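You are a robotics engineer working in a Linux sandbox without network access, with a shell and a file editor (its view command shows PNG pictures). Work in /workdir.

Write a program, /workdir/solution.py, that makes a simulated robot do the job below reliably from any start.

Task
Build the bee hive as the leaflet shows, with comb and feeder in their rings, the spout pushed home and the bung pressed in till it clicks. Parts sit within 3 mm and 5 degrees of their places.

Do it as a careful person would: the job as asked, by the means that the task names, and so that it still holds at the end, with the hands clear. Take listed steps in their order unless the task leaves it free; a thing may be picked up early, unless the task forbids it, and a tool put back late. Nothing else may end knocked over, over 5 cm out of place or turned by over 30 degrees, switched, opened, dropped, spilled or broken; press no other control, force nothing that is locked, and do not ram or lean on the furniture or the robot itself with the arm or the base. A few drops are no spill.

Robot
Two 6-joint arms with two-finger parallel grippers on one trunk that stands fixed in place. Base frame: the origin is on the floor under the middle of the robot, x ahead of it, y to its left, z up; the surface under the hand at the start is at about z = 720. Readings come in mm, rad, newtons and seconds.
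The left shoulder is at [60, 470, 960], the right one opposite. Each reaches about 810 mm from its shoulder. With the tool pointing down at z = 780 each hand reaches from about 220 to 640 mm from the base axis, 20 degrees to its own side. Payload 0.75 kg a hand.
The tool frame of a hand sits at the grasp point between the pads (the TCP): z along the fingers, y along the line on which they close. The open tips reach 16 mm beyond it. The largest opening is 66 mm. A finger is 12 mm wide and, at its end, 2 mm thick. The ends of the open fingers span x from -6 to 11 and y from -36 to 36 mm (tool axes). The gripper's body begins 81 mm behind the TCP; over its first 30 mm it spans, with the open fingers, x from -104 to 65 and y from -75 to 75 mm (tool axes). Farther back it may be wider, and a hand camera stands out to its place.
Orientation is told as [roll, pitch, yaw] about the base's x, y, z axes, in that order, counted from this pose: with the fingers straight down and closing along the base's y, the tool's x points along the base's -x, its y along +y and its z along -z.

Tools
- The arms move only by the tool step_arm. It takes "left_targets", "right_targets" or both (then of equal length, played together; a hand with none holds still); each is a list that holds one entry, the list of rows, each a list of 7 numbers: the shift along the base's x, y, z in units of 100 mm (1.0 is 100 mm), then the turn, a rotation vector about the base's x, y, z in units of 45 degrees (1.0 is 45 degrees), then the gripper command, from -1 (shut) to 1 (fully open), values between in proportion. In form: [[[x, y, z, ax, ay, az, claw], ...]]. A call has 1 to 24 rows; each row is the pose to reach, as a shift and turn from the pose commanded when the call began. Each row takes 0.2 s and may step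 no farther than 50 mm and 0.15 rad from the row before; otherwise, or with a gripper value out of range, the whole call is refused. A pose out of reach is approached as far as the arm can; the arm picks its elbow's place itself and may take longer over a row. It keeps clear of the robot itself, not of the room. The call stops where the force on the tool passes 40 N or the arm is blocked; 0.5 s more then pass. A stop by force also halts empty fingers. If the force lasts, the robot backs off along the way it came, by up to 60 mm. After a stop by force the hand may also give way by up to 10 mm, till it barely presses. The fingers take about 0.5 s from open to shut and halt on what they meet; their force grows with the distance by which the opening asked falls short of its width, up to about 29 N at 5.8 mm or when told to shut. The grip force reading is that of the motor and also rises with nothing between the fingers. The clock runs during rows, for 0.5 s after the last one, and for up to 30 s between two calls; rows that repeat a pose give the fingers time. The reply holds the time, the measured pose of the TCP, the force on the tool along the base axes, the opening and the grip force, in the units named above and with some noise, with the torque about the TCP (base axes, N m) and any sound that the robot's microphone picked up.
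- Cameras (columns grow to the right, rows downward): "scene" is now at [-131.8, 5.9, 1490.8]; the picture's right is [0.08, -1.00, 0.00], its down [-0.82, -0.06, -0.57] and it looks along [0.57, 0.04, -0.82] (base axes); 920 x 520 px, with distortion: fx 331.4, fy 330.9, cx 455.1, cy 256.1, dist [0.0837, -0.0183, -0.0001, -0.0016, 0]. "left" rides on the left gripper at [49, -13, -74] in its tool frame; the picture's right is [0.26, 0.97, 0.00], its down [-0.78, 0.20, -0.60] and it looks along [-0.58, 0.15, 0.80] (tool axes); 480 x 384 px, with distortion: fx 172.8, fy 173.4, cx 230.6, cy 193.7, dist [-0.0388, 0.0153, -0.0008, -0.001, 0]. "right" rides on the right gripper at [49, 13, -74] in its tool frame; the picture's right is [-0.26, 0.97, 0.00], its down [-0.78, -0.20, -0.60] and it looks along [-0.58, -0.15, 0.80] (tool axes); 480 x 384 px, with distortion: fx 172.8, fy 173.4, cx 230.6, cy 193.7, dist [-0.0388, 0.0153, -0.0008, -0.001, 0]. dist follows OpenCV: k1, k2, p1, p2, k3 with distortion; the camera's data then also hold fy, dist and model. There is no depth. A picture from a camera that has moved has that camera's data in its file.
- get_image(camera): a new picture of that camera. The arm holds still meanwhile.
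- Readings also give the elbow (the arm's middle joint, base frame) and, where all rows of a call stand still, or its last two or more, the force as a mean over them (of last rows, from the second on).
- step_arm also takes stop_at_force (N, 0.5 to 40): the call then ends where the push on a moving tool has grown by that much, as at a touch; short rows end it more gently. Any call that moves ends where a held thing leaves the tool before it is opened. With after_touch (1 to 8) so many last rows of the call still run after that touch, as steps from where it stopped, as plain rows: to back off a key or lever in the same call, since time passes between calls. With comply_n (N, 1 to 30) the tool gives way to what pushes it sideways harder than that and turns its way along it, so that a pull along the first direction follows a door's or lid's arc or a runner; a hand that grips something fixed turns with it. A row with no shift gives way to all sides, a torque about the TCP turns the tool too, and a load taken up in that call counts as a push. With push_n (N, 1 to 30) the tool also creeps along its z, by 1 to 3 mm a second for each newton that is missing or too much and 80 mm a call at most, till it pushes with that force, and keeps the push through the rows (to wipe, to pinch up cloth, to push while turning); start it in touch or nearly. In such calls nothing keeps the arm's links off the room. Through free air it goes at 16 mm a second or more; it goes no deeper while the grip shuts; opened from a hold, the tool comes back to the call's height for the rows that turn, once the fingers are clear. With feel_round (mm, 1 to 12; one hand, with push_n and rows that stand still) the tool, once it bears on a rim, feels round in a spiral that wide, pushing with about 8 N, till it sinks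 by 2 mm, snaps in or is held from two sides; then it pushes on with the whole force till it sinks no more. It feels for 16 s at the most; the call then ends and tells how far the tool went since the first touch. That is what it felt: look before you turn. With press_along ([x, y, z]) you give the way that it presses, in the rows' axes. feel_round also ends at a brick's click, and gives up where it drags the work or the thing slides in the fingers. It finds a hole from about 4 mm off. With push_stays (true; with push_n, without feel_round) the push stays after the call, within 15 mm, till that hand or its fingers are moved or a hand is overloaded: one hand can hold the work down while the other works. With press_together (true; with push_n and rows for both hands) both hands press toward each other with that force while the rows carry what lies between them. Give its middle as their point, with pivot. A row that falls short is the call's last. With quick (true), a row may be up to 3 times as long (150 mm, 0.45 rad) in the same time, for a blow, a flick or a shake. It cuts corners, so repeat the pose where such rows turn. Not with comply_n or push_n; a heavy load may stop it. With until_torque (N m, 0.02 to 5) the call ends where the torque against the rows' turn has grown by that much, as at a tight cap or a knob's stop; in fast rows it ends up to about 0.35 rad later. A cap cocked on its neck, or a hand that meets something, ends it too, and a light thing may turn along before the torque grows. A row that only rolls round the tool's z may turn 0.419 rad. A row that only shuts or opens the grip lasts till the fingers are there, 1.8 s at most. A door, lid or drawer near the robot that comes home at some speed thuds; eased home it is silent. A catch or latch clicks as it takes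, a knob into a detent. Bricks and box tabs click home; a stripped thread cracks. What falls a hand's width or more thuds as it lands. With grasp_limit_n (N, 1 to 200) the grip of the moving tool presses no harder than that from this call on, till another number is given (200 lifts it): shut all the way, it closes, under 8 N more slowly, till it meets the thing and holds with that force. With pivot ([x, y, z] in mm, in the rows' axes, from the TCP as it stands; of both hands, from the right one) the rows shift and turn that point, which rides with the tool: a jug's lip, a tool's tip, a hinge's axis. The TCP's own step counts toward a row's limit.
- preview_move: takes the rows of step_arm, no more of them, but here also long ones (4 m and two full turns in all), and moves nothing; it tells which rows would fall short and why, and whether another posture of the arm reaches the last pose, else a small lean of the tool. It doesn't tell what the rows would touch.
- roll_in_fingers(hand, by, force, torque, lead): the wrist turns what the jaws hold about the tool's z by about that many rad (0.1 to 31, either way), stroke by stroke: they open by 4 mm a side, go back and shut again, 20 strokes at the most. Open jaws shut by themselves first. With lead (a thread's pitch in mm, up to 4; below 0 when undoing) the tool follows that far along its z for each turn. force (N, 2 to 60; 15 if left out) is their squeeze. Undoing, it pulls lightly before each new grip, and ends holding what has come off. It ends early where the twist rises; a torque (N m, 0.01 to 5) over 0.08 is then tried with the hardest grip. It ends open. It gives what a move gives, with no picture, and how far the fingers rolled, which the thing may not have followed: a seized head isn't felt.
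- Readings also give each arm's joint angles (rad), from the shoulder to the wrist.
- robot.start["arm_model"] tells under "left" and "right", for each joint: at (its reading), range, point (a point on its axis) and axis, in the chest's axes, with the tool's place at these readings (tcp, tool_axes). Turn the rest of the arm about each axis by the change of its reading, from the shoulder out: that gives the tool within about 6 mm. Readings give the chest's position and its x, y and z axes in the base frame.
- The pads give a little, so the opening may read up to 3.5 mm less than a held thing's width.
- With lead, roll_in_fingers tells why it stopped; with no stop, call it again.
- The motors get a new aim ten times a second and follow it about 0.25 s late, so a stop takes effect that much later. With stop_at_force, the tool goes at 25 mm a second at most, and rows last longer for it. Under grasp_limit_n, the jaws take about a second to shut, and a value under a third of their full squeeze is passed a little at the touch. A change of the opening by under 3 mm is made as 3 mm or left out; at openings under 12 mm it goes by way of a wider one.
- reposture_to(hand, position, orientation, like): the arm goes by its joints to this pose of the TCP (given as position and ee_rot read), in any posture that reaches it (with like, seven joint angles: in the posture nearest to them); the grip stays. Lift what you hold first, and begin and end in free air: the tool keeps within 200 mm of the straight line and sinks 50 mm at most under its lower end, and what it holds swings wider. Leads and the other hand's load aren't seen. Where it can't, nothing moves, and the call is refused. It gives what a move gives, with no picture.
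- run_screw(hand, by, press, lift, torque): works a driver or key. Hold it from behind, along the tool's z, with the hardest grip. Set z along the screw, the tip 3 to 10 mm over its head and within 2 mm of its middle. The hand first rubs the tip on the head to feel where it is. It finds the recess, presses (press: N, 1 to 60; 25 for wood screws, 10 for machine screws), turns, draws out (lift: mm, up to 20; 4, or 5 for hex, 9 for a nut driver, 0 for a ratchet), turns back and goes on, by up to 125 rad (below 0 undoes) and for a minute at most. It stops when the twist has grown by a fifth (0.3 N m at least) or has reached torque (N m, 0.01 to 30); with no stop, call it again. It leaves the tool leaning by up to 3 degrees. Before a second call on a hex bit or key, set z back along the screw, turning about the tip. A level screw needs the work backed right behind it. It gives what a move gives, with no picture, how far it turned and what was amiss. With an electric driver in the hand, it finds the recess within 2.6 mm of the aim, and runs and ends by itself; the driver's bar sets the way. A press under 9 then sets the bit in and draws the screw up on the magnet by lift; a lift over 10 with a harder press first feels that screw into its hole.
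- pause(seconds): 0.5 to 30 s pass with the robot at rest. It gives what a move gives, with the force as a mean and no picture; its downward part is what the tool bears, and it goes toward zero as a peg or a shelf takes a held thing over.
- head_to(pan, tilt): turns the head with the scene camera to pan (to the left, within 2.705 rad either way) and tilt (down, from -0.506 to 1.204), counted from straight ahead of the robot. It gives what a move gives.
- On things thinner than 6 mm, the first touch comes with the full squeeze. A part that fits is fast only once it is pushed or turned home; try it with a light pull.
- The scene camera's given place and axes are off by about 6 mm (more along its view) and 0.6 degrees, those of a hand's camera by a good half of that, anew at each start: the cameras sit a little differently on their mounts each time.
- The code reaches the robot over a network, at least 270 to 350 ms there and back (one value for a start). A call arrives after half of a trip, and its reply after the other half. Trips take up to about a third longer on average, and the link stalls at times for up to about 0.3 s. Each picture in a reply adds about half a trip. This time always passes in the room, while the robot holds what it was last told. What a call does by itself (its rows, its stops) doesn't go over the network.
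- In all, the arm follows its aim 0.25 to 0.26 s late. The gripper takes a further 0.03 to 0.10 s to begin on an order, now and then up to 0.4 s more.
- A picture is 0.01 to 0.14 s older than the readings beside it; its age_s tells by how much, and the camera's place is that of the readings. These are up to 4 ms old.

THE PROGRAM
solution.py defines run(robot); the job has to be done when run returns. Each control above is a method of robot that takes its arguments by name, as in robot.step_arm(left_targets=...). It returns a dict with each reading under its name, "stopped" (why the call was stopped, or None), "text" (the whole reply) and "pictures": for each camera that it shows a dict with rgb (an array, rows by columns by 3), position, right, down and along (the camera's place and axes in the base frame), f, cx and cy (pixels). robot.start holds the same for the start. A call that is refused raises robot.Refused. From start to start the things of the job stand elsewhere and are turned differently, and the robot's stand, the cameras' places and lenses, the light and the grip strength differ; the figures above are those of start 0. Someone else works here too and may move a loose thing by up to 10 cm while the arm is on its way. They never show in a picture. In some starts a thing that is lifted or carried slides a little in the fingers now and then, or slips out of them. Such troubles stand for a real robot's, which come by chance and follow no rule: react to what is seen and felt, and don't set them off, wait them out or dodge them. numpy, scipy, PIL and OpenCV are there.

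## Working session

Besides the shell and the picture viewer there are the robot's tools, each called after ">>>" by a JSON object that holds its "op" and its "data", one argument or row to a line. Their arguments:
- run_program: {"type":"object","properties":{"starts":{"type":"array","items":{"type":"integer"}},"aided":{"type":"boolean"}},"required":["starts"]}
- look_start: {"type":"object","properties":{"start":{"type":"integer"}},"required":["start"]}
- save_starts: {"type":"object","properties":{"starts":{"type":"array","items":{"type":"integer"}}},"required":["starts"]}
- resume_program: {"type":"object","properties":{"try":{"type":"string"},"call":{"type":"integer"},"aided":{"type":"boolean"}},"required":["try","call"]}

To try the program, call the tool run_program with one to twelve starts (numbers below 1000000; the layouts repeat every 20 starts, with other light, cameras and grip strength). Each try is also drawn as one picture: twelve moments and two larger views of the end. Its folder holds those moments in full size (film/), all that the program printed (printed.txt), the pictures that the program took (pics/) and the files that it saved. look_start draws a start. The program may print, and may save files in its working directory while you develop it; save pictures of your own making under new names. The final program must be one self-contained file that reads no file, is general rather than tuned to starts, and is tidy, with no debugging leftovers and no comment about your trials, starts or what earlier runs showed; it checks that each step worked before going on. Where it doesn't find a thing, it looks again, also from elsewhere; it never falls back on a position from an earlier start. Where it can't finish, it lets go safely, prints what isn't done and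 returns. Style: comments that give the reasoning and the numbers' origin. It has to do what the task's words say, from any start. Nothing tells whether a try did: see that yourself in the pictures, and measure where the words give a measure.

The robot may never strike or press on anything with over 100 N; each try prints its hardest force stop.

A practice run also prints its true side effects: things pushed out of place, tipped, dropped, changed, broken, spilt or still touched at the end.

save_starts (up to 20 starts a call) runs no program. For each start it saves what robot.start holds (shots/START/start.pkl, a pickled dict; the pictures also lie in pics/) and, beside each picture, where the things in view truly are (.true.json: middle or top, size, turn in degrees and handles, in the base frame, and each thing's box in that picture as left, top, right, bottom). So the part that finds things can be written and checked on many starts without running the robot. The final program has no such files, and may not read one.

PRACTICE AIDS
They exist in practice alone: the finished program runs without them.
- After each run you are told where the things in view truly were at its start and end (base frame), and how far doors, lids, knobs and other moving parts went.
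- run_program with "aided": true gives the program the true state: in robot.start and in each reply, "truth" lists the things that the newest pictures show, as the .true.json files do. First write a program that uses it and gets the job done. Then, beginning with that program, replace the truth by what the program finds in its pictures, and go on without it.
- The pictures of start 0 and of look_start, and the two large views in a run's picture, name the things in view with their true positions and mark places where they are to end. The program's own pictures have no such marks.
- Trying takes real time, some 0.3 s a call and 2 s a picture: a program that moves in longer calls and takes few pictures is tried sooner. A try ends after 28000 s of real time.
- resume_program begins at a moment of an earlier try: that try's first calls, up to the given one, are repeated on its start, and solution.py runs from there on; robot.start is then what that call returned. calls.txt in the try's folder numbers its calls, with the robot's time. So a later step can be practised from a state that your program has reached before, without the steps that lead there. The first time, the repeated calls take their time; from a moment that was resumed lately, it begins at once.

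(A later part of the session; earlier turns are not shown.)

```bash
cd /workdir/dev; python3 m4.py 7 3; python3 - <<'E'
from mock import *
for s in range(20):
    st,W=layout(s); sp=W['spout']@inv(SHAPES['spout'].rest); b=W['blue frame']
    print(s,'spout',sp[:2,3].round(),round(heading(sp[:3,0])),'blue',b[:2,3].round(),round(heading(b[:3,0])),'gap',((W['first board']+W['second board'])[:2,3]/2).round())
E
```

```text
spout [422.03 150.38 740.54] 137.41093345368986 [(array([390.,  -4., 770.]), -72)]
7 cpu 8 sim 207 calls 71 pics 36 flo:r20 flo:r10 com:l20 blu:l20 spo:l0 FAIL 5 no way to grasp the spout
spout [407.05 190.96 740.53] 140.23448276387998 [(array([382.,  17., 770.]), -39)]
3 cpu 9 sim 216 calls 73 pics 36 bun:r0 flo:r20 com:l10 blu:l10 spo:l0 FAIL 5 no way to grasp the spout
0 spout [403. 266.] -2 blue [426. 515.] 117 gap [488.  56.]
1 spout [379. 148.] -1 blue [421. 400.] 111 gap [478. -47.]
2 spout [402. 201.] -7 blue [397. 325.] 44 gap [491. -28.]
3 spout [399. 191.] 0 blue [440. 357.] -118 gap [488. -20.]
4 spout [357. 177.] -5 blue [395. 329.] 23 gap [446. -65.]
5 spout [401. 228.] 3 blue [400. 468.] -135 gap [488.  43.]
6 spout [410. 174.] 1 blue [360. 377.] 7 gap [488. -42.]
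7 spout [414. 150.] 3 blue [395. 275.] -60 gap [496. -42.]
8 spout [390. 149.] -9 blue [396. 310.] 171 gap [ 494. -102.]
9 spout [433. 192.] -1 blue [425. 335.] -69 gap [512. -16.]
10 spout [400. 193.] 0 blue [411. 319.] 11 gap [490. -24.]
11 spout [422. 162.] 5 blue [536. 427.] -85 gap [498. -38.]
12 spout [425. 120.] -1 blue [412. 363.] 93 gap [ 500. -104.]
13 spout [364.  49.] 2 blue [341. 245.] -70 gap [ 438. -154.]
14 spout [450. 258.] -1 blue [491. 430.] 74 gap [542.  34.]
15 spout [413. 171.] -5 blue [377. 354.] 82 gap [499. -42.]
16 spout [382. 264.] -5 blue [462. 426.] 6 gap [490.  78.]
17 spout [387. 139.] -7 blue [472. 339.] 2 gap [487. -88.]
18 spout [341.  70.] -9 blue [408. 266.] 56 gap [ 434. -158.]
19 spout [399. 187.] -3 blue [427. 382.] -18 gap [492. -28.]
```

```bash
cd /workdir/dev; cat > t.py <<'E'
from ed import *
sub('g_job.py',"""        return [inv(SHAPES[name].rest) @ grasp((-15, 0, 13), azimuth, sign * lean)
                for azimuth, sign in ((0, -1), (180, 1)) for lean in (35, 45, 55)], 22
""","""        return [inv(SHAPES[name].rest) @ grasp((-15, 0, 12), azimuth, sign * lean)
                for azimuth, sign in ((0, -1), (180, 1)) for lean in range(10, 51, 10)], 22
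""")
sub('g_job.py',"if name in ('blue frame', 'spout', 'floor'):","if name in ('blue frame', 'floor'):")
sub('g_job.py',"shift(*14 * world","shift(*15 * world")
sub('g_job.py','''    def plan(self, name, ways, goals=(), rise=0, ignore=()):
        """The hand and grasp that serve best both where the part is and at one of the goals."""
        here, (choices, width) = self.world.pose(name), ways
''','''    def plan(self, name, ways, goals=(), rise=0, ignore=(), moved=np.eye(4)):
        """The hand and grasp that serve best both where the part is and at one of the goals."""
        here, (choices, width) = self.world.pose(name) @ moved, ways
''')
sub('g_job.py',"""                side, G, goal = self.plan(name, grasps(name), goals, 25)
                self.park(other_side(side))
                self.pick(side, name, G)
                self.set_down(side, name, goal)
                del self.source[name]
""","""                self.relocate(name, goals)
""")
sub('g_job.py',"""    # -- the floor
""",'''    def relocate(self, name, goals):
        side, G, goal = self.plan(name, grasps(name), goals, 25)
        self.park(other_side(side))
        self.pick(side, name, G)
        self.set_down(side, name, goal)
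        del self.source[name]

    def make_handy(self, name, goals, rise):
        """Plans a part's way to one of the goals; if no grasp serves both ends, turns it first."""
        try:
            return self.plan(name, grasps(name), goals, rise)
        except Setback:
            turned = []
            for angle in (90, 180, 270):
                with contextlib.suppress(Setback):
                    self.plan(name, grasps(name), goals, rise, moved=turn(Z, angle))
                    turned.append(self.world.pose(name) @ turn(Z, angle))
            if not turned:
                raise
        self.relocate(name, turned)
        self.inspect(name, self.nearer_side(name))
        return self.plan(name, grasps(name), goals, rise)

    # -- the floor
''')
sub('g_job.py',"side, G, goal = self.plan(name, grasps(name), alike(name, world.pose('floor') @ SEATS[name]), before)","side, G, goal = self.make_handy(name, alike(name, world.pose('floor') @ SEATS[name]), before)")
sub('a_geom.py','import copy\n','import contextlib\nimport copy\n')
sub('dev/m4.py','ignore=()):','ignore=(),**k):')
sub('dev/m4.py','rise,ignore)','rise,ignore,**k)')
sub('dev/mock.py',"bot.width=46 if job.world.parent[name] else","bot.width=46 if name=='blue frame' and job.world.parent[name] else 0 if job.world.parent[name] else")
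E
python3 t.py; bash mock.sh
```

```text
0 cpu 28 sim 469 calls 172 pics 86 fee:r10 flo:l10 com:l0 blu:l10 spo:l0 spo:l10 blu:l0 gre:l0 yel:r30 yel:r30 fee:r30 lid:r30 FAIL 11 no way to grasp the bung
1 cpu 15 sim 373 calls 138 pics 70 bun:r0 flo:r20 com:l20 blu:l0 spo:l0 spo:l10 blu:l0 gre:l20 yel:r10 yel:r0 FAIL 9 no way to grasp the feeder
2 cpu 35 sim 434 calls 158 pics 84 flo:r10 com:l20 blu:l0 spo:l0 spo:l10 blu:l0 gre:l20 yel:r10 yel:r0 fee:r30 lid:r10 FAIL 11 no way to grasp the bung
3 cpu 35 sim 464 calls 169 pics 86 bun:r0 flo:r20 com:l10 blu:l10 spo:l0 spo:l10 blu:l0 gre:l20 yel:r10 yel:r0 fee:r10 lid:r20 FAIL 11 no way to grasp the bung
4 cpu 29 sim 503 calls 193 pics 98 fee:r0 bun:r10 flo:r0 com:l20 blu:l0 spo:l0 spo:l10 blu:l0 gre:l20 yel:r0 yel:r10 fee:r0 lid:r0 bun:r0 bun:r10
5 cpu 26 sim 439 calls 159 pics 84 flo:l10 com:l10 blu:l0 spo:l0 spo:l10 blu:l0 gre:l0 yel:r20 yel:r20 fee:r30 lid:r30 FAIL 11 no way to grasp the bung
6 cpu 38 sim 458 calls 170 pics 86 bun:r0 flo:r20 com:l20 blu:l0 spo:l0 spo:l10 blu:l0 gre:l20 yel:r10 yel:r0 fee:r10 lid:r10 FAIL 11 no way to grasp the bung
7 cpu 34 sim 452 calls 165 pics 86 flo:r20 flo:r10 com:l20 blu:l20 spo:l0 spo:l10 blu:l0 gre:l20 yel:r10 yel:r0 fee:r10 lid:r10 FAIL 11 no way to grasp the bung
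8 cpu 10 sim 238 calls 85 pics 43 bun:r0 flo:r10 com:l30 blu:l30 spo:l0 spo:l10 FAIL 5 no way to grasp the blue frame
9 cpu 24 sim 479 calls 177 pics 88 fee:r0 flo:r40 flo:r10 com:l20 blu:l0 spo:l0 spo:l10 blu:l0 gre:l20 yel:r0 yel:r10 fee:r20 lid:r20 FAIL 11 no way to grasp the bung
10 cpu 36 sim 488 calls 178 pics 88 fee:r0 flo:r20 flo:r10 com:l20 blu:l0 spo:l0 spo:l10 blu:l0 gre:l0 yel:r10 yel:r10 fee:r10 lid:r10 FAIL 11 no way to grasp the bung
11 cpu 19 sim 468 calls 177 pics 88 fee:r0 flo:r30 flo:r0 com:l20 blu:l20 spo:l0 spo:l10 blu:l0 gre:l20 yel:r10 yel:r0 fee:r10 lid:r10 FAIL 11 no way to grasp the bung
12 cpu 10 sim 245 calls 88 pics 43 fee:r0 flo:r30 com:l40 blu:l30 spo:l0 spo:l10 FAIL 5 no way to grasp the blue frame
13 cpu 7 sim 161 calls 54 pics 27 bun:r10 flo:r0 com:l40 FAIL 4 no way to grasp the blue frame
14 cpu 22 sim 493 calls 180 pics 88 fee:l0 bun:r20 flo:l20 com:l10 blu:l0 spo:l0 spo:l10 blu:l0 gre:l20 yel:r30 yel:r30 fee:l20 lid:r30 FAIL 11 no way to grasp the bung
15 cpu 37 sim 454 calls 167 pics 86 bun:r0 flo:r10 com:l20 blu:l20 spo:l0 spo:l10 blu:l0 gre:l20 yel:r10 yel:r10 fee:r10 lid:r10 FAIL 11 no way to grasp the bung
16 cpu 25 sim 469 calls 166 pics 84 flo:l20 com:l0 blu:l0 spo:l0 spo:l10 blu:l0 gre:l0 yel:r30 yel:r30 fee:r30 lid:r50 FAIL 11 no way to grasp the bung
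17 cpu 10 sim 236 calls 85 pics 43 bun:r0 flo:r10 com:l30 blu:l30 spo:l0 spo:l10 FAIL 5 no way to grasp the blue frame
18 cpu 6 sim 134 calls 43 pics 25 flo:r0 com:l40 FAIL 4 no way to grasp the blue frame
19 cpu 38 sim 510 calls 189 pics 90 fee:r0 bun:r30 flo:r30 flo:r10 com:l20 blu:l0 spo:l0 spo:l10 blu:l0 gre:l20 yel:r10 yel:r10 fee:r10 lid:r10 FAIL 11 no way to grasp the bung
```

```bash
cd /workdir/dev; python3 m4.py 3 8 13 | cut -c1-170 | awk 'NR<40'; python3 mk.py 10
```

```text
bung [ 458.58 -191.94  727.06] 119.99991793969863 [(array([409., -21., 935.]), -145), (array([409., -21., 935.]), -125)]
right 0 [-4.  0. 30.] [ 0.77  0.   -0.64] 0.3 room 12.9 [('0.5', '1.5'), ('0.2', '1.9')]
right 1 [-3.  0. 31.] [ 0.64  0.   -0.77] 0.3 room 12.6 [('0.6', '1.5'), ('0.2', '1.5')]
right 2 [-1.  0. 31.] [ 0.5   0.   -0.87] 0.2 room 12.5 [('0.1', '1.5'), ('0.1', '1.5')]
right 3 [ 0.  0. 32.] [ 0.34  0.   -0.94] 0.2 room 12.8 [('0.4', '1.7'), ('0.0', '1.7')]
right 4 [ 2.  0. 31.] [ 0.17  0.   -0.98] 0.1 room 13.3 [('0.6', '2.2'), ('0.5', '2.2')]
right 6 [ 4.  0. 30.] [-0.17  0.   -0.98] 0.1 room -8.1 [('0.7', '2.2'), ('0.7', '2.2')]
right 7 [ 6.  0. 29.] [-0.34  0.   -0.94] 0.1 room -12.4 [('0.3', '1.7'), ('0.3', '1.7')]
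right 8 [ 7.  0. 28.] [-0.5   0.   -0.87] 0.1 room -44.9 [('0.3', '1.5'), ('0.3', '1.5')]
right 9 [ 7.  0. 27.] [-0.64  0.   -0.77] 0.1 room -46.3 [('0.3', '1.5'), ('0.3', '1.5')]
right 10 [ 8.  0. 26.] [-0.77  0.   -0.64] 0.1 room -43.9 [('0.5', '1.9'), ('0.4', '1.9')]
right 12 [-3. -1. 31.] [ 0.6   0.22 -0.77] 0.3 room 12.6 [('0.6', '1.5'), ('0.2', '1.5')]
right 13 [-1. -0. 31.] [ 0.47  0.17 -0.87] 0.2 room 12.5 [('0.1', '1.5'), ('0.1', '1.5')]
right 14 [ 0.  0. 32.] [ 0.32  0.12 -0.94] 0.2 room 12.8 [('0.4', '1.7'), ('0.0', '1.7')]
right 15 [ 1.  1. 31.] [ 0.16  0.06 -0.98] 0.2 room 9.3 [('0.6', '2.2'), ('0.5', '2.2')]
right 17 [ 4.  1. 30.] [-0.16 -0.06 -0.98] 0.1 room -13.3 [('0.7', '2.2'), ('0.8', '2.2')]
right 18 [ 5.  2. 29.] [-0.32 -0.12 -0.94] 0.1 room -13.4 [('0.3', '1.7'), ('0.2', '1.7')]
right 19 [ 6.  2. 28.] [-0.47 -0.17 -0.87] 0.1 room -21.8 [('0.3', '1.5'), ('0.2', '1.5')]
right 20 [ 7.  3. 27.] [-0.6  -0.22 -0.77] 0.2 room -14.6 [('0.3', '1.5'), ('0.2', '1.5')]
right 21 [ 8.  3. 26.] [-0.72 -0.26 -0.64] 0.2 room -13.9 [('0.4', '1.9'), ('0.2', '1.5')]
right 24 [-1. -1. 31.] [ 0.38  0.32 -0.87] 0.4 room 12.5 [('0.1', '1.5'), ('0.1', '1.5')]
right 25 [ 0.  0. 32.] [ 0.26  0.22 -0.94] 0.2 room 12.8 [('0.4', '1.7'), ('0.0', '1.7')]
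right 26 [ 1.  1. 31.] [ 0.13  0.11 -0.98] 0.2 room 12.8 [('0.6', '2.2'), ('0.5', '2.2')]
right 28 [ 3.  3. 30.] [-0.13 -0.11 -0.98] 0.2 room 11.6 [('0.7', '2.2'), ('0.8', '2.2')]
right 29 [ 4.  4. 29.] [-0.26 -0.22 -0.94] 0.1 room -4.6 [('0.3', '1.7'), ('0.2', '1.7')]
right 30 [ 5.  4. 28.] [-0.38 -0.32 -0.87] 0.2 room -0.7 [('0.3', '1.5'), ('0.2', '1.5')]
right 31 [ 6.  5. 27.] [-0.49 -0.41 -0.77] 0.2 room -10.2 [('0.3', '1.5'), ('0.2', '1.5')]
right 32 [ 6.  5. 26.] [-0.59 -0.49 -0.64] 0.3 room -12.0 [('0.4', '1.9'), ('0.2', '1.5')]
right 36 [ 0.  0. 32.] [ 0.17  0.3  -0.94] 0.3 room 12.8 [('0.4', '1.7'), ('0.0', '1.7')]
right 37 [ 1.  1. 31.] [ 0.09  0.15 -0.98] 0.3 room 13.3 [('0.6', '2.2'), ('0.5', '2.2')]
right 39 [ 2.  4. 30.] [-0.09 -0.15 -0.98] 0.2 room 10.1 [('0.8', '2.2'), ('0.7', '2.2')]
right 40 [ 3.  5. 29.] [-0.17 -0.3  -0.94] 0.3 room 4.4 [('0.2', '1.7'), ('0.6', '1.7')]
right 41 [ 3.  6. 28.] [-0.25 -0.43 -0.87] 0.4 room 4.3 [('0.2', '1.5'), ('0.3', '1.5')]
right 42 [ 4.  6. 27.] [-0.32 -0.56 -0.77] 0.5 room 4.4 [('0.2', '1.5'), ('0.2', '1.5')]
right 43 [ 4.  7. 26.] [-0.38 -0.66 -0.64] 0.5 room 4.6 [('0.2', '1.5'), ('0.2', '1.9')]
right 48 [ 0.  2. 31.] [ 0.03  0.17 -0.98] 0.3 room 13.3 [('0.6', '2.2'), ('0.5', '2.2')]
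right 50 [ 1.  4. 30.] [-0.03 -0.17 -0.98] 0.3 room 13.3 [('0.7', '2.2'), ('0.7', '2.2')]
right 51 [ 1.  5. 29.] [-0.06 -0.34 -0.94] 0.5 room 12.8 [('0.6', '1.7'), ('0.4', '1.7')]
right 53 [ 1.  7. 27.] [-0.11 -0.63 -0.77] 1.1 room 12.6 [('0.2', '1.5'), ('0.6', '1.5')]
```

>>> {"op": "run_program", "data": {
  "starts": [7,3],
  "aided": true
}}

```text
start 7: the program ran to its end; ended at 577 s after 324 calls; force stops 0; side effects: hive brood is still touched; picture: runs/017_start7/film.png
truly, at the start (base frame, mm): hive floor middle [507.0, -41.0, 738.0], turned 29.0 degrees; wax comb middle [603.0, 289.0, 744.0], turned 19.0 degrees; blue brood frame middle [395.0, 275.0, 763.0], turned -60.0 degrees; entrance spout middle [414.0, 150.0, 739.0], turned -87.0 degrees; green riser frame middle [576.0, 154.0, 756.0], turned -87.0 degrees; yellow honey frame middle [570.0, -235.0, 753.0], turned -90.0 degrees; yellow honey frame middle [412.0, -395.0, 753.0], turned -90.0 degrees; orange feeder middle [345.0, -194.0, 742.0], turned 92.0 degrees; hive lid middle [570.0, -395.0, 744.0], turned -90.0 degrees; cork bung middle [310.0, -392.0, 734.0], turned -150.0 degrees; honey board middle [495.0, -315.0, 735.0], turned -90.0 degrees; brood board middle [497.0, 230.0, 735.0], turned -87.0 degrees
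truly, at the end (base frame, mm): hive floor middle [403.0, -25.0, 738.0], turned -143.0 degrees; wax comb middle [411.0, -39.0, 762.0], turned -23.0 degrees; blue brood frame middle [412.0, -39.0, 800.0], turned -143.0 degrees; entrance spout middle [414.0, 150.0, 739.0], turned -87.0 degrees; green riser frame middle [576.0, 154.0, 756.0], turned -87.0 degrees; yellow honey frame middle [570.0, -235.0, 753.0], turned -90.0 degrees; yellow honey frame middle [412.0, -395.0, 753.0], turned -90.0 degrees; orange feeder middle [345.0, -194.0, 742.0], turned 92.0 degrees; hive lid middle [570.0, -395.0, 744.0], turned -90.0 degrees; cork bung middle [310.0, -392.0, 734.0], turned -150.0 degrees; honey board middle [495.0, -315.0, 735.0], turned -90.0 degrees; bee hive leaflet middle [810.0, -86.0, 853.0], turned -99.0 degrees; brood board middle [497.0, 230.0, 735.0], turned -87.0 degrees
truly, parts that move: corn mill crank turns from 0 (shut) to 360 (open) degrees: -0 at the start, -0 to -0 on the way, -0 at the end
the blue frame does not go into its place
the blue frame does not go into its place
the blue frame does not go into its place
real 632 s, cpu 57 s, calls 324 | [324] SETBACK the blue frame does not go into its place

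start 3: the program ran to its end; ended at 319 s after 136 calls; force stops 0; side effects: none; picture: runs/017_start3/film.png
truly, at the start (base frame, mm): hive floor middle [496.0, -38.0, 738.0], turned -20.0 degrees; wax comb middle [564.0, 322.0, 744.0], turned -179.0 degrees; blue brood frame middle [440.0, 357.0, 763.0], turned -118.0 degrees; entrance spout middle [399.0, 191.0, 739.0], turned -90.0 degrees; green riser frame middle [561.0, 186.0, 756.0], turned -90.0 degrees; yellow honey frame middle [566.0, -228.0, 753.0], turned -90.0 degrees; yellow honey frame middle [410.0, -327.0, 753.0], turned -96.0 degrees; orange feeder middle [499.0, -491.0, 734.0], turned -118.0 degrees; hive lid middle [565.0, -388.0, 744.0], turned -90.0 degrees; cork bung middle [375.0, -82.0, 734.0], turned 140.0 degrees; brood board middle [486.0, 266.0, 735.0], turned -90.0 degrees; honey board middle [491.0, -307.0, 735.0], turned -90.0 degrees
truly, at the end (base frame, mm): hive floor middle [399.0, -9.0, 738.0], turned -143.0 degrees; wax comb middle [408.0, -23.0, 762.0], turned 138.0 degrees; blue brood frame middle [416.0, 342.0, 763.0], turned -119.0 degrees; entrance spout middle [399.0, 191.0, 739.0], turned -90.0 degrees; green riser frame middle [561.0, 186.0, 756.0], turned -90.0 degrees; yellow honey frame middle [566.0, -228.0, 753.0], turned -90.0 degrees; yellow honey frame middle [410.0, -327.0, 753.0], turned -96.0 degrees; orange feeder middle [499.0, -491.0, 734.0], turned -118.0 degrees; hive lid middle [565.0, -388.0, 744.0], turned -90.0 degrees; cork bung middle [367.0, -191.0, 742.0], turned 141.0 degrees; brood board middle [486.0, 266.0, 735.0], turned -90.0 degrees; honey board middle [491.0, -307.0, 735.0], turned -90.0 degrees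; bee hive leaflet middle [806.0, -2.0, 853.0], turned -94.0 degrees
truly, parts that move: corn mill crank turns from 0 (shut) to 360 (open) degrees: -0 at the start, -0 to -0 on the way, -0 at the end
the left arm stopped: stopped in row 9 (left hand): the held thing left the tool; the commanded pose is now the measured one
the blue frame is not where it seemed to be
the left arm stopped: stopped in row 5 (left hand): the held thing left the tool; the commanded pose is now the measured one
real 292 s, cpu 40 s, calls 136 | [136] SETBACK the left arm stopped: stopped in row 5 (left hand): the held thing left the tool; the commanded pose is now the measured one
```

```bash
cd /workdir; sed -n '/step 2/,/step 3/p' runs/017_start7/notes.txt | grep -v " scene " | cut -c1-130; sed -n '/step 4/,$p' runs/017_start7/notes.txt | grep -v " scene " | head -52 | cut -c1-130; echo; sed -n '/step 4/,$p' runs/017_start3/notes.txt | grep -v " scene "| cut -c1-130
```

```text
[36] === step 2 lay_floor t=98 cpu=20
[36]   miss floor [-79.3  37.3  -0. ] 174.09
[36] drag right z [ 0.26  0.22 -0.94] to [422. -23. 720.] 28.98 -58.07
[38]   track right floor ok met 0.54 sc 0.29 sh 0.84 chi 1 r [-0.3 -0.2  0.7] [ 0.2 -0.1 -0.2]
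[42]   settle right False [ 1.1  0.7 -2.7]
[44] grip right (0, 200) 59.10 33.00
[47] grip right (66.0,) 65.80 0.10
[50]   track right floor ok met 0.67 sc 0.69 sh 0.99 chi 4 r [4.5 3.6 0.9] [-0.1 -0.3  4.9]
[50]   miss floor [-19.3 -16.5   0. ] 92.46
[50] drag right z [-0.16  0.06 -0.98] to [418. -43. 720.] -52.66 -145.11
[52]   track right floor ok met 0.62 sc 0.28 sh 0.81 chi 1 r [-1.  -1.1  0.1] [0.1 0.2 0.1]
[53]   settle right True [-0.1  0.1 -1.2]
[55] grip right (0, 200) 61.60 32.50
[58] grip right (66.0,) 65.80 0.20
[61]   track right floor ok met 0.63 sc 0.71 sh 0.99 chi 9 r [-5.7  2.   0.4] [-0.3 -0.1 17.5]
[61]   miss floor [-6.4  1.3  0. ] 17.61
[61] drag right z [-0.  0. -1.] to [417. -43. 720.] -127.50 -145.11
[63]   track right floor ok met 0.63 sc 0.45 sh 0.84 chi 1 r [ 0.5 -0.7 -0.2] [-0.1  0.3  0.1]
[65]   settle right True [-0.3  0.1 -1.4]
[67] grip right (0, 200) 58.40 33.10
[69] grip right (66.0,) 66.10 0.10
[72]   track right floor ok met 0.62 sc 0.63 sh 0.93 chi 0 r [-2.  -0.1  0.1] [0.1 0.  0.3]
[72]   miss floor [ 1.3 -0.1  0. ] 0.70
[74] === step 3 ('comb',) t=182 cpu=26
[97] === step 4 ('blue frame',) t=230 cpu=31
[97] plan blue frame left G [54.  0. 50.] z [ 0.    0.34 -0.94] goal [417. -43. 746.]
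[99]   track left blue frame ok met 0.58 sc 0.58 sh 0.76 chi 0 r [-0.1 -0.2 -0.4] [-0.1 -0.1  0.1]
[100]   settle left True [ 1.1 -1.4 -0.5]
[101]   settle left True [-0.8  0.  -0.6]
[102] grip left (0, 200) 17.50 33.40
[106]   track left blue frame ok met 0.56 sc 0.20 sh 0.49 chi 0 r [-0.6  0.4 -0.3] [ 0.  -0.1 -0.1]
[107]   track right floor ok met 0.57 sc 0.18 sh 0.38 chi 3 r [-0.1  2.   1.2] [ 0.5 -0.2  0.5]
[107]   track right blue frame ok met 0.62 sc 0.70 sh 0.73 chi 4 r [ 0.8  0.4 -1.2] [-0.5  0.  -0.1]
[109]   track right blue frame ok met 0.68 sc 0.59 sh 0.83 chi 4 r [0.8 1.5 0.2] [-0.1  0.1  0.2]
[112]   settle left False [-0.4  0.1 -2.5]
[113]   miss blue frame [-0.2  4.1 11.2] 0.56
[114]   track right blue frame ok met 0.70 sc 0.60 sh 0.83 chi 0 r [-0.4  0.7 -0. ] [-0.2  0.1  0.2]
[114]   miss blue frame [-0.6  4.7 11.1] 0.43
[116]   track left blue frame ok met 0.56 sc 0.22 sh 0.49 chi 2 r [ 0.3 -1.   0.4] [ 0.2 -0.1 -0.1]
[118]   track right blue frame ok met 0.71 sc 0.60 sh 0.83 chi 1 r [0.4 0.5 0.1] [-0.2  0.1  0.1]
[119]   settle left True [ 0.4  0.  -1.1]
[120]   miss blue frame [-0.8  0.3 10.3] 0.24
[121]   track right blue frame ok met 0.69 sc 0.59 sh 0.84 chi 0 r [0.1 0.7 0.2] [-0.1  0.1  0.1]
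[121]   miss blue frame [-0.8  0.7 10.4] 0.37
[123]   track left blue frame ok met 0.56 sc 0.21 sh 0.49 chi 1 r [ 0.2 -0.8  0.2] [ 0.2 -0.2 -0.1]
[125]   track right blue frame ok met 0.71 sc 0.60 sh 0.82 chi 1 r [0.  0.6 0.3] [-0.2  0.1  0. ]
[128]   settle left False [-0.3  0.6 -0.8]
[129]   miss blue frame [0.2 0.3 6.8] 0.39
[130]   miss blue frame [0.3 0.7 0.9] 0.35
[131]   track right blue frame ok met 0.67 sc 0.62 sh 0.84 chi 0 r [ 0.1 -0.  -0.1] [-0.3  0.1  0.1]
[131]   miss blue frame [0.3 0.7 0.8] 0.11
[133]   track left blue frame ok met 0.58 sc 0.23 sh 0.52 chi 2 r [ 0.2 -0.2  0.2] [ 0.4 -0.2 -0.2]
[135]   track right blue frame ok met 0.70 sc 0.59 sh 0.82 chi 1 r [0.5 0.6 0. ] [-0.1  0.1  0.1]
[136]   settle left True [ 0.1  0.3 -0.8]
[137]   miss blue frame [1.1 0.2 6.1] 0.25
[138]   miss blue frame [0.6 0.8 0.3] 0.16
[139]   track right blue frame ok met 0.64 sc 0.63 sh 0.85 chi 0 r [-0.1 -0.7  0.1] [-0.5  0.1 -0.1]
[139]   miss blue frame [0.5 0.2 0.4] 0.40
[141]   track left blue frame ok met 0.57 sc 0.22 sh 0.52 chi 1 r [ 0.1  0.1 -0.1] [ 0.3 -0.1  0.1]
[143]   track right blue frame ok met 0.72 sc 0.60 sh 0.82 chi 1 r [-0.2  0.5 -0.1] [-0.   0.   0.1]
[145]   settle left True [ 0.  -0.6 -1.8]
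[146]   miss blue frame [-0.2 -1.1  6.1] 0.17
[147]   miss blue frame [-1.4  0.8  0.4] 0.19
[148]   track right blue frame ok met 0.64 sc 0.60 sh 0.86 chi 0 r [ 0.2 -0.1 -0.1] [-0.1  0.2 -0.1]
[148]   miss blue frame [-1.2  0.7  0.3] 0.29
[150]   track left blue frame ok met 0.55 sc 0.23 sh 0.49 chi 1 r [-0.2  0.1  0.2] [ 0.4 -0.2  0.1]
[152]   track right blue frame ok met 0.71 sc 0.60 sh 0.83 chi 1 r [ 0.3  0.7 -0.1] [ 0.  -0.   0.1]
[155]   settle left False [-0.   1.3  0.8]
[156]   miss blue frame [-0.2  4.  11.4] 0.67
[157]   track right blue frame ok met 0.70 sc 0.59 sh 0.83 chi 0 r [0.  0.6 0.1] [-0.1 -0.   0.2]
[157]   miss blue frame [-0.2  4.5 11.4] 0.57
[159]   track left blue frame ok met 0.55 sc 0.22 sh 0.49 chi 1 r [-0.1 -0.6  0.2] [ 0.1 -0.  -0.1]
[161]   track right blue frame ok met 0.71 sc 0.60 sh 0.82 chi 0 r [0.  0.3 0.3] [-0.1  0.1  0.1]
[161]   settle left True [-0.1 -0.4 -0.2]
[162]   miss blue frame [-0.4 -0.9  9.7] 0.17
[163]   track right blue frame ok met 0.71 sc 0.60 sh 0.83 chi 0 r [-0.   0.8  0.5] [0.  0.1 0.1]

[99] === step 4 ('blue frame',) t=230 cpu=33
[99] plan blue frame left G [ -4. -54.  49.] z [ 0.17 -0.   -0.98] goal [414. -21. 746.]
[101]   track left blue frame ok met 0.59 sc 0.62 sh 0.52 chi 1 r [ 0.6 -1.   0.2] [-0.2  0.2 -0.2]
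[102]   settle left True [ 0.6 -0.2 -1.3]
[103]   settle left True [ 0.3 -0.5 -1. ]
[104] grip left (0, 200) 17.70 33.00
[107] STOPPED stopped in row 9 (left hand): the held thing left the tool; the commanded pose is now the measured one
[107] SETBACK the left arm stopped: stopped in row 9 (left hand): the held thing left the tool; the commanded pose is now the meas
[108] grip left (14.0,) 14.10 0.00
[112] === step 4 ('blue frame',) t=263 cpu=37
[114]   track left blue frame ok met 0.53 sc 0.64 sh 0.97 chi 4 r [-0.7  1.9 -0.5] [ 0.7 -0.2 -0.3]
[116]   track left blue frame ok met 0.57 sc 0.62 sh 0.97 chi 1 r [ 0.3 -0.8 -0.5] [ 0.2 -0.2  0.1]
[118]   track left blue frame ok met 0.59 sc 0.62 sh 0.87 chi 2 r [ 0.9  0.8 -0.2] [ 0.2 -0.2  0.3]
[118] SETBACK the blue frame is not where it seemed to be
[120] === step 4 ('blue frame',) t=282 cpu=39
[122]   track left blue frame ok met 0.46 sc 0.53 sh 0.91 chi 2 r [ 0.3  0.8 -0.9] [0.6 0.  0.3]
[124]   track left blue frame ok met 0.54 sc 0.25 sh 0.95 chi 1 r [-0.6 -0.3 -0.1] [-0.   0.2  0. ]
[124] plan blue frame left G [ -4. -54.  49.] z [ 0.17 -0.   -0.98] goal [414. -21. 746.]
[126]   track left blue frame ok met 0.63 sc 0.67 sh 0.57 chi 1 r [-0.4 -0.1  0.2] [0.1 0.4 0.1]
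[130]   settle left False [-1.5 -0.9  1.9]
[132]   settle left True [-0.5 -0.4  0.6]
[133] grip left (0, 200) 17.70 32.70
[136] STOPPED stopped in row 5 (left hand): the held thing left the tool; the commanded pose is now the measured one
[136] SETBACK the left arm stopped: stopped in row 5 (left hand): the held thing left the tool; the commanded pose is now the meas
```

```bash
cd /workdir/dev; cat > d10.py <<'E'
from lib import *
R=Run(sys.argv[1]); a,b=int(sys.argv[2]),int(sys.argv[3])
for e in R.log:
    if e['kind']=='call' and a<=e['n']<=b and e['f']=='step_arm':
        s='left' if 'left_targets' in e['kw'] else 'right'; r=e['rep']; rows=np.array(e['kw'][s+'_targets'][0])
        print(e['n'],s[0],'t%.1f'%r['t'],len(rows),'d',(rows[-1,:3]*100).round(1),(rows[-1,3:6]*45).round(1),'p',r[s+'_position'],'F',r[s+'_wrist_force'],'o',r[s+'_opening'],r[s+'_gripper_force'])
        if len(sys.argv)>4 and r['stopped']: print(r['text'][:600]); print((rows[:12,:6]*[100,100,100,45,45,45]).round(0))
E
python3 d10.py 017_start3 103 108 v; python3 d10.py 017_start3 133 136;  python3 d10.py 017_start7 102 113; python3 d8.py 017_start7 107 120
```

```text
103 l t239.1 5 d [ -2.   -3.8 -23.2] [-0.1  0.1 -0.2] p [393.7, 384.5, 775.6] F [0.9, 0.5, 1.1] o 38.4 0.0
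104 l t240.7 3 d [0. 0. 0.] [0. 0. 0.] p [393.6, 384.4, 775.4] F [1.5, 1.2, 4.9] o 17.7 33.0
105 l t242.5 5 d [ 7.7 -0.8 32.9] [-0.1 -1.4  0.2] p [392.1, 383.7, 797.3] F [-0.8, -0.8, -4.2] o 17.7 32.6
106 r t248.6 21 d [ 200.4  359.1 -197.1] [ 51.7 -29.3 117.3] p [471.2, -115.9, 877.2] F [-4.3, -2.4, 0.4] o 66.0 0.0
107 l t251.6 21 d [ -24.2 -360.2   33. ] [  0.4   0.7 -25.2] p [434.4, 294.8, 863.4] F [-0.4, -0.2, 1.1] o 0.0 22.9
t: 251.6
left_position: [434.4, 294.8, 863.4]
left_ee_rot: [0.016, 0.173, 0.915]
left_wrist_force: [-0.4, -0.2, 1.1]
left_ft_torque: [-0.01, -0.01, 0.02]
left_opening: 0.0
left_gripper_force: 22.9
left_joint angles: [0.36, 0.387, 0.0, 1.728, 0.18, 1.1, 1.185]
left_elbow: [217.2, 410.9, 1215.1]
right_position: [471.2, -115.7, 876.9]
right_ee_rot: [-0.003, -0.817, 2.208]
right_wrist_force: [-1.8, -0.1, -0.6]
right_ft_torque: [-0.01, -0.09, -0.04]
right_opening: 66.0
right_gripper_force: 0.0
right_joint angles: [0.445, 0.864, 0.0, 1.033, 0.803, 1.48, -1.939]
right_elbow: [300.9, -354.9, 1110.0]
l
[[   1.   -0.   -1.    0.    0.   -0.]
 [  -0.    0.   19.    0.    0.   -0.]
 [  -1.    1.   40.    0.    0.   -0.]
 [  -1.    1.   60.    0.    0.    0.]
 [   9.  -20.   56.    0.    1.   -2.]
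 [  19.  -41.   57.    0.    1.   -3.]
 [  28.  -64.   59.    0.    1.   -5.]
 [  34.  -88.   60.    0.    1.   -7.]
 [  39. -112.   61.    0.    1.   -8.]
 [  42. -137.   62.    0.    1.  -10.]
 [  43. -162.   62.    0.    1.  -12.]
 [  42. -188.   62.    0.    1.  -13.]]
108 l t253.2 3 d [0. 0. 0.] [0. 0. 0.] p [434.0, 294.9, 863.5] F [-2.2, 1.4, -0.1] o 14.1 0.0
133 l t308.8 3 d [0. 0. 0.] [0. 0. 0.] p [376.4, 366.2, 777.2] F [1.5, 0.5, 5.4] o 17.7 32.7
134 l t310.6 5 d [ 8.3 -1.1 33.3] [-0.2 -1.7  0.2] p [376.8, 366.4, 800.9] F [0.0, 0.1, -5.1] o 17.7 32.5
135 r t316.5 21 d [ 200.4  358.9 -196.7] [ 51.6 -29.3 117.1] p [472.8, -117.1, 880.9] F [-5.1, -2.0, 1.1] o 66.0 0.0
136 l t318.8 20 d [  -4.7 -343.    36.1] [  0.4   0.5 -24.4] p [390.0, 353.5, 867.3] F [2.0, -1.1, 0.7] o 0.0 25.5
102 l t242.2 3 d [0. 0. 0.] [0. 0. 0.] p [420.8, 233.8, 776.2] F [-1.6, -1.5, 5.4] o 17.5 33.4
103 l t244.0 5 d [ 4.8 -5.5 36.2] [-1.1 -1.1 -0.3] p [420.2, 235.1, 797.1] F [-0.3, -0.5, -5.0] o 17.5 32.5
104 r t250.1 21 d [ 199.2  342.  -194.8] [ 47.7 -29.4 117.4] p [470.8, -131.5, 877.8] F [-4.5, -1.7, -0.1] o 66.1 0.1
105 l t255.6 23 d [ -59.4 -305.3   30.5] [ -0.2  -0.9 -86. ] p [369.3, -69.9, 836.2] F [1.0, -1.6, -0.5] o 17.5 33.4
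108 l t258.9 6 d [  7.3   3.4 -28.2] [-0.1 -0.6  0.9] p [371.8, -70.6, 807.1] F [1.1, -1.0, -0.7] o 17.5 32.9
110 l t260.9 3 d [ 1.8 -2.8 20.6] [-1.2 -0.9 -0.3] p [372.2, -69.4, 808.0] F [3.9, -7.2, -3.5] o 17.5 33.3
111 l t262.3 3 d [-0.4 -2.   2.2] [-0.6  0.3  0.4] p [371.4, -68.8, 807.8] F [0.5, 0.9, -4.6] o 17.5 32.8
112 l t263.7 3 d [ 0.3 -0.7  1.4] [-0.2 -0.3 -0.4] p [371.5, -70.2, 808.6] F [0.6, -3.1, -3.9] o 17.5 32.7
113 l t265.5 5 d [ -1.1   4.  -28.5] [ 1.4  0.3 -0.2] p [374.3, -73.2, 807.1] F [0.0, 0.5, 6.4] o 17.5 33.3
107 l want [ -1.5  30.   31.9  -9.9 -75.3   3.5] got [ -1.7  38.7  27.2  -9.4 -73.2   4.5] lag [ -6.5 -15.6  -8.7] err [-0.1  0.3 -3.9]
109 l want [ 0.  -6.7  0.  -0.9  4.5 -0.5] got [-1.2 -0.2 -4.3 -0.9 11.1 -4.1] lag [ -5.3 -47.5  -7.2] err [ 0.2  1.3 -3. ]
110 l want [ 0.  -4.8  0.   4.  -2.3  0.5] got [ 0.1 -0.4  0.5  2.3  4.4  2.8] lag [ -5.3 -48.  -12. ] err [-0.8  1.9 -3.3]
111 l want [ 0.  -4.6  0.   1.5 -7.2 -2.1] got [ 0.3 -0.7  0.1  2.7 -6.3  2.1] lag [ -5.6 -49.2 -12.1] err [-0.7  0.5 -2.5]
112 l want [  0.    4.4  18.9  -3.6 -34.1  -2.3] got [  0.2   5.2  -0.2  -7.2 -25.   -0.3] lag [ -5.7 -16.6   7.8] err [ 2.3 -2.9  5.6]
114 l want [ 0.  -8.8 -3.3  0.6 12.1 -1. ] got [ -1.   -2.9 -12.3   6.4  10.9  -3.5] lag [ -4.8 -52.3 -16.4] err [ 0.7 -1.8 -0.5]
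116 l want [  0.9 -18.9  39.6   0.5  -9.9  -4.1] got [ -1.2 -16.   39.4   3.4  -9.2  -9.2] lag [  6.6 -50.8  -7.5] err [ 0.5  0.8 -1.7]
118 l want [ 0.   0.   0.   2.6 -2.7  0.3] got [ 0.1 -1.2  0.7  1.6 -2.8 -1.2] lag [  5.3 -47.9  -8.3] err [0.1 0.  0.5]
119 l want [  1.5  11.5   7.5  -4.7 -20.    6.6] got [ 1.8  5.8  2.6 -9.5 -8.9  8.7] lag [  5.  -12.6  -2.8] err [0.6 0.1 4.5]
```

View /workdir/runs/017_start3/film.png

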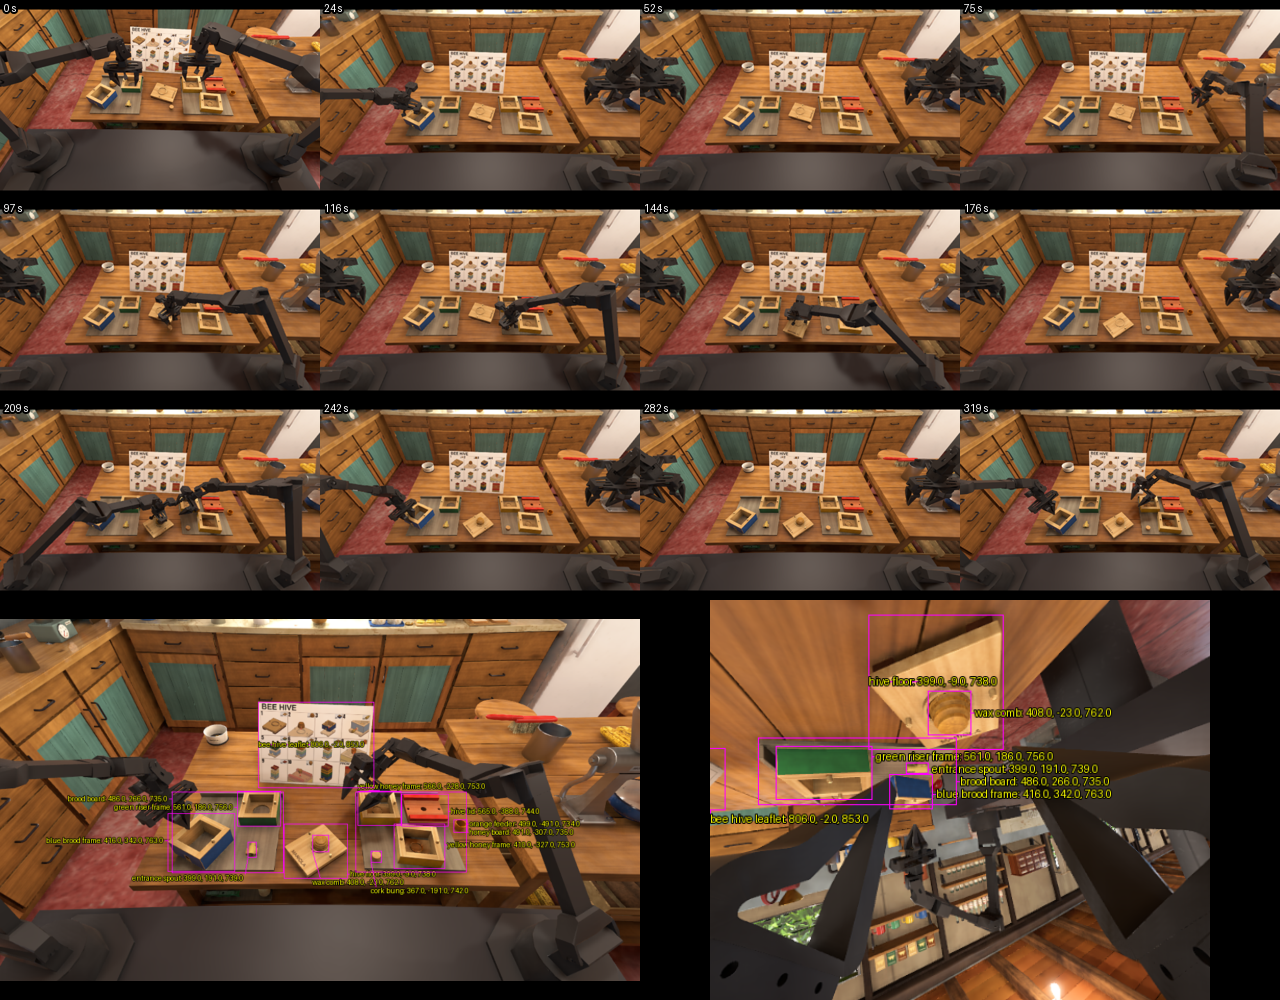

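```bash
cd /workdir/dev; cat > g5.py <<'E'
from lib import *
rows=[]
for r in sys.argv[1:]:
    R=Run(r); local=None
    for e in R.log:
        if e['kind']=='track':
            w=R.world(e); loc={n:w.local[n] for n in w.local if w.parent[n] in SIDES and n in SHAPES}
        if e['kind']=='drive' and e['held'] and e['held'] in loc and e['free']:
            s=e['side']; q=e['q1']; c=apply(forward(s,q)@loc[e['held']],SHAPES[e['held']].centre); tau=-Z@jacobian(s,q,c)[:3]/STIFFNESS
            path=np.vstack([e['q0'],e['path']]); d=np.sign(path[-1]-path[-2]); moved=(np.abs(q-e['q0'])>.008)&(np.sign(q-e['q0'])==d)
            sag,play=slack(s,q)[:2]; rows.append((e['held'],e['aim1']-q-sag,play,d,tau,moved))
for name in {r[0] for r in rows}:
  print(name)
  for j in range(6):
    D=np.array([(r[1][j],r[2][j],r[3][j],r[4][j]) for r in rows if r[5][j] and r[0]==name]).reshape(-1,4)*[1e3,1e3,1,1e3]
    print(j,' '.join('%+d: n%d lag %.1f sd %.1f play %.1f tau/N %.1f |'%(s,len(E),E[:,0].mean(),E[:,0].std(),E[:,1].mean(),E[:,3].mean()) for s in (1,-1) for E in [D[D[:,2]==s]] if len(E)))
E
python3 g5.py 017_start7; cat > x3.py <<'E'

def stack(self, name):
    world = self.world
    side, G, goal = self.make_handy(name, alike(name, world.pose('floor') @ SEATS[name]), 45)
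    self.pick(side, name, G)
    for k in range(5):
        world.loosen(name, spread(3, 4)); world.track(self.picture(side), name)
        note('local', world.local[name][:3, 3].round(1), world.opening[side], [(t['centre'], t['tilt']) for t in self.picture_truth() if 'blue' in t['name']])
        if k < 2: self.take(self.robot.pause(seconds=3))
        else: self.lift(side, 20)
    raise KeyboardInterrupt
Job.stack = stack
Job.picture_truth = lambda s: (lambda t: t['things'] if isinstance(t, dict) else t)(LOG[-2]['rep']['truth'])
E
python3 mk.py 4 017_start3 4 x3.py
```

```text
comb
0 -1: n1 lag -6.0 sd 0.0 play 5.5 tau/N 0.0 |
1 +1: n1 lag 9.9 sd 0.0 play 15.2 tau/N 3.3 |
2 
3 +1: n1 lag 2.5 sd 0.0 play 2.3 tau/N -0.2 |
4 -1: n1 lag -2.3 sd 0.0 play 1.5 tau/N 0.7 |
5 -1: n2 lag -4.1 sd 2.4 play 3.3 tau/N -0.0 |
blue frame
0 -1: n1 lag -3.4 sd 0.0 play 5.5 tau/N 0.0 |
1 +1: n5 lag 0.2 sd 2.9 play 13.2 tau/N 2.7 | -1: n20 lag -30.6 sd 3.0 play 15.2 tau/N 3.2 |
2 +1: n22 lag 9.9 sd 5.8 play 7.0 tau/N 1.7 | -1: n11 lag -1.4 sd 5.7 play 7.0 tau/N 1.8 |
3 +1: n5 lag -0.9 sd 3.0 play 2.3 tau/N 0.6 | -1: n8 lag -5.1 sd 4.8 play 2.3 tau/N 0.6 |
4 +1: n28 lag -2.3 sd 3.6 play 1.5 tau/N 0.6 | -1: n24 lag -2.9 sd 4.3 play 1.5 tau/N 0.4 |
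5 +1: n6 lag 6.2 sd 4.8 play 3.3 tau/N 0.3 | -1: n10 lag -4.2 sd 2.4 play 3.3 tau/N 0.3 |
resume 017_start3 call 99
```

```bash
cd /workdir/dev; cat > g6.py <<'E'
from lib import *
R=Run(sys.argv[1]); a,b=int(sys.argv[2]),int(sys.argv[3])
for e in R.log:
    if e['kind']=='cmd' and a<=e['n']<=b and e['side']=='left':
        c=e['commands'][-1]
        print(e['n'],(e['held'] or '-')[:1],'dcmd',((c-e['aim'])*1e3).round().astype(int),'got',((e['q1']-e['q0'])*1e3).round().astype(int),'lag',((c-e['q1'])*1e3).round().astype(int))
E
python3 g6.py 017_start7 97 150
```

```text
97 - dcmd [ 786  889 -117 -460 -820 1610] got [ 780  899 -113 -457 -817 1619] lag [  1 -16 -13  -2   1  -1]
99 - dcmd [-37  66  18 -32 -73  22] got [-30  62   1 -24 -70   8] lag [ -5 -13   5 -13  -1  14]
100 - dcmd [-18  57  -4 -32 -52  25] got [-15  56   1 -40 -49  30] lag [ -8 -12   0  -6  -5   9]
101 - dcmd [0 0 0 0 0 0] got [ 0  0  1 -1 -3  1] lag [ -8 -11  -1  -5  -2   8]
102 b dcmd [  1 -77 -19  37  58 -53] got [ -1 -49  -3  27  52 -28] lag [ -6 -39 -17   5   4 -17]
104 b dcmd [  341   414  -888   438   199 -1466] got [  332   386  -881   439   198 -1466] lag [  3  -7 -22   0   5  -6]
107 b dcmd [-10  34  33 -14 -74  12] got [ -2  39  27  -9 -73   5] lag [ -6 -16  -9  -2   1  -2]
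109 b dcmd [  0 -32  -3  -1   9  -6] got [-1  0 -4 -1 11 -4] lag [ -5 -47  -7  -2  -2  -4]
110 b dcmd [ 0 -1 -4  9 -1  5] got [0 0 0 2 4 3] lag [ -5 -48 -12   5  -8  -2]
111 b dcmd [ 0 -2  0  0 -3 -7] got [ 0 -1  0  3 -6  2] lag [ -6 -49 -12   2  -4 -11]
112 b dcmd [  0  38  20  -8 -33   0] got [  0   5   0  -7 -25   0] lag [ -6 -17   8   2 -13 -11]
114 b dcmd [  0 -39 -36   2  24   1] got [ -1  -3 -12   6  11  -4] lag [ -5 -52 -16  -3   1  -6]
116 b dcmd [ 11 -11  41   1  -9  -3] got [ -1 -16  39   3  -9  -9] lag [  7 -51  -7  -2  -4  -2]
118 b dcmd [-1  2  0  4 -2  0] got [ 0 -1  1  2 -3 -1] lag [  5 -48  -8   1  -3  -1]
119 b dcmd [  2  41   8 -10 -20   9] got [  2   6   3 -10  -9   9] lag [  5 -13  -3   0 -14  -1]
121 b dcmd [  0 -46 -22   1  28  -6] got [ 1 -8 -2  2 10  1] lag [  4 -51 -23  -1   3  -7]
123 b dcmd [-11   0  19   4  -8  -3] got [-1 -4 12  6 -3 -5] lag [ -6 -50  -7   0  -6  -9]
125 b dcmd [ 1  1  0 -7 -2  2] got [  0  -1   6  -8 -13   0] lag [ -6 -48 -14   1   5  -7]
126 b dcmd [ 0  0  0  8  0 -1] got [ 0 -2  6  7 -2  0] lag [ -5 -46 -20   2   7  -8]
127 b dcmd [ 0  0  0  0 -8 -1] got [ 0  1 -5  1  6 -1] lag [ -5 -47 -15   1  -7  -8]
128 b dcmd [  0  43   8   0 -12   0] got [ -1   8  11   2 -27  -3] lag [ -5 -12 -19  -1   8  -5]
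129 b dcmd [  0  11 -12  -4 -13   7] got [ 0 12 -3  0 -8  0] lag [ -5 -13 -27  -5   3   3]
131 b dcmd [  0 -61  -2   9  31 -13] got [  0 -23 -14   2  35   1] lag [ -4 -51 -16   1  -1 -11]
133 b dcmd [ 13  36  10 -10   4  13] got [ 0 -4 15 -5 -5 -3] lag [  8 -14 -16  -3   6   3]
135 b dcmd [ -1  -3   0  11 -11 -11] got [ 1  1  3  4 -9  0] lag [  5 -17 -19   5   5  -8]
136 b dcmd [  2  19 -12 -11  -9  14] got [ 0 18 -8 -2 -3  0] lag [  7 -16 -22  -4  -1   6]
137 b dcmd [  0  11  16  -1 -13   1] got [  0  10   2  -5 -14   6] lag [  6 -16  -8   0   0   1]
139 b dcmd [  0 -57 -24   5  38 -11] got [  1 -18 -13   6  38  -7] lag [  5 -54 -18  -1   0  -2]
141 b dcmd [-14  -4  26   0 -16   0] got [ -3  -3  10   1 -10  -5] lag [ -8 -59   6   0 -10  -1]
143 b dcmd [  2   6  -8 -13   6  16] got [ -1  -3   5 -11  -1  16] lag [ -5 -50  -8  -2  -3  -1]
144 b dcmd [  0   0   0   9  -5 -12] got [  0  -1   1   7  -6 -10] lag [ -5 -49  -9   0  -2  -3]
145 b dcmd [ -3  35  19   3 -25  -2] got [  1   0  26   1 -32   0] lag [ -8 -14 -16   2   5  -6]
146 b dcmd [  0  11 -12   0 -13   1] got [ -3  21 -23   1   7   0] lag [ -5 -25  -4   0 -14  -4]
148 b dcmd [  0 -53 -20   3  48  -3] got [ -1 -24  -5   3  37  -5] lag [ -5 -54 -20   0  -4  -2]
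150 b dcmd [12  4 11  0 -8  2] got [ -1  -5  12   4 -19  -4] lag [  8 -49 -11   0   1  -2]
```

>>> {"op": "resume_program", "data": {
  "try": "017_start3",
  "call": 99,
  "aided": true
}}

```text
start 3: the program ran to its end; ended at 257 s after 16 calls; force stops 0; side effects: hive brood is still touched; picture: runs/018_start3/film.png
truly, at the start (base frame, mm): hive floor middle [496.0, -38.0, 738.0], turned -20.0 degrees; wax comb middle [564.0, 322.0, 744.0], turned -179.0 degrees; blue brood frame middle [440.0, 357.0, 763.0], turned -118.0 degrees; entrance spout middle [399.0, 191.0, 739.0], turned -90.0 degrees; green riser frame middle [561.0, 186.0, 756.0], turned -90.0 degrees; yellow honey frame middle [566.0, -228.0, 753.0], turned -90.0 degrees; yellow honey frame middle [410.0, -327.0, 753.0], turned -96.0 degrees; orange feeder middle [499.0, -491.0, 734.0], turned -118.0 degrees; hive lid middle [565.0, -388.0, 744.0], turned -90.0 degrees; cork bung middle [375.0, -82.0, 734.0], turned 140.0 degrees; brood board middle [486.0, 266.0, 735.0], turned -90.0 degrees; honey board middle [491.0, -307.0, 735.0], turned -90.0 degrees
truly, at the end (base frame, mm): hive floor middle [399.0, -9.0, 738.0], turned -143.0 degrees; wax comb middle [408.0, -23.0, 762.0], turned 138.0 degrees; blue brood frame middle [436.0, 357.0, 843.0], turned -118.0 degrees; entrance spout middle [399.0, 191.0, 739.0], turned -90.0 degrees; green riser frame middle [561.0, 186.0, 756.0], turned -90.0 degrees; yellow honey frame middle [566.0, -228.0, 753.0], turned -90.0 degrees; yellow honey frame middle [410.0, -327.0, 753.0], turned -96.0 degrees; orange feeder middle [499.0, -491.0, 734.0], turned -118.0 degrees; hive lid middle [565.0, -388.0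, 744.0], turned -90.0 degrees; cork bung middle [367.0, -191.0, 742.0], turned 141.0 degrees; brood board middle [486.0, 266.0, 735.0], turned -90.0 degrees; corn mill crank middle [510.0, -729.0, 905.0], turned to -0.0 degrees (shut 0.0, open 360.0)
truly, parts that move: corn mill crank turns from 0 (shut) to 360 (open) degrees: -0 at the start, -0 to -0 on the way, -0 at the end
real 29 s, cpu 2 s, calls 115 | [114] local [ -3.9 -52.3  48.2] 17.70 [([437.0, 357.0, 823.0], 1)]
```

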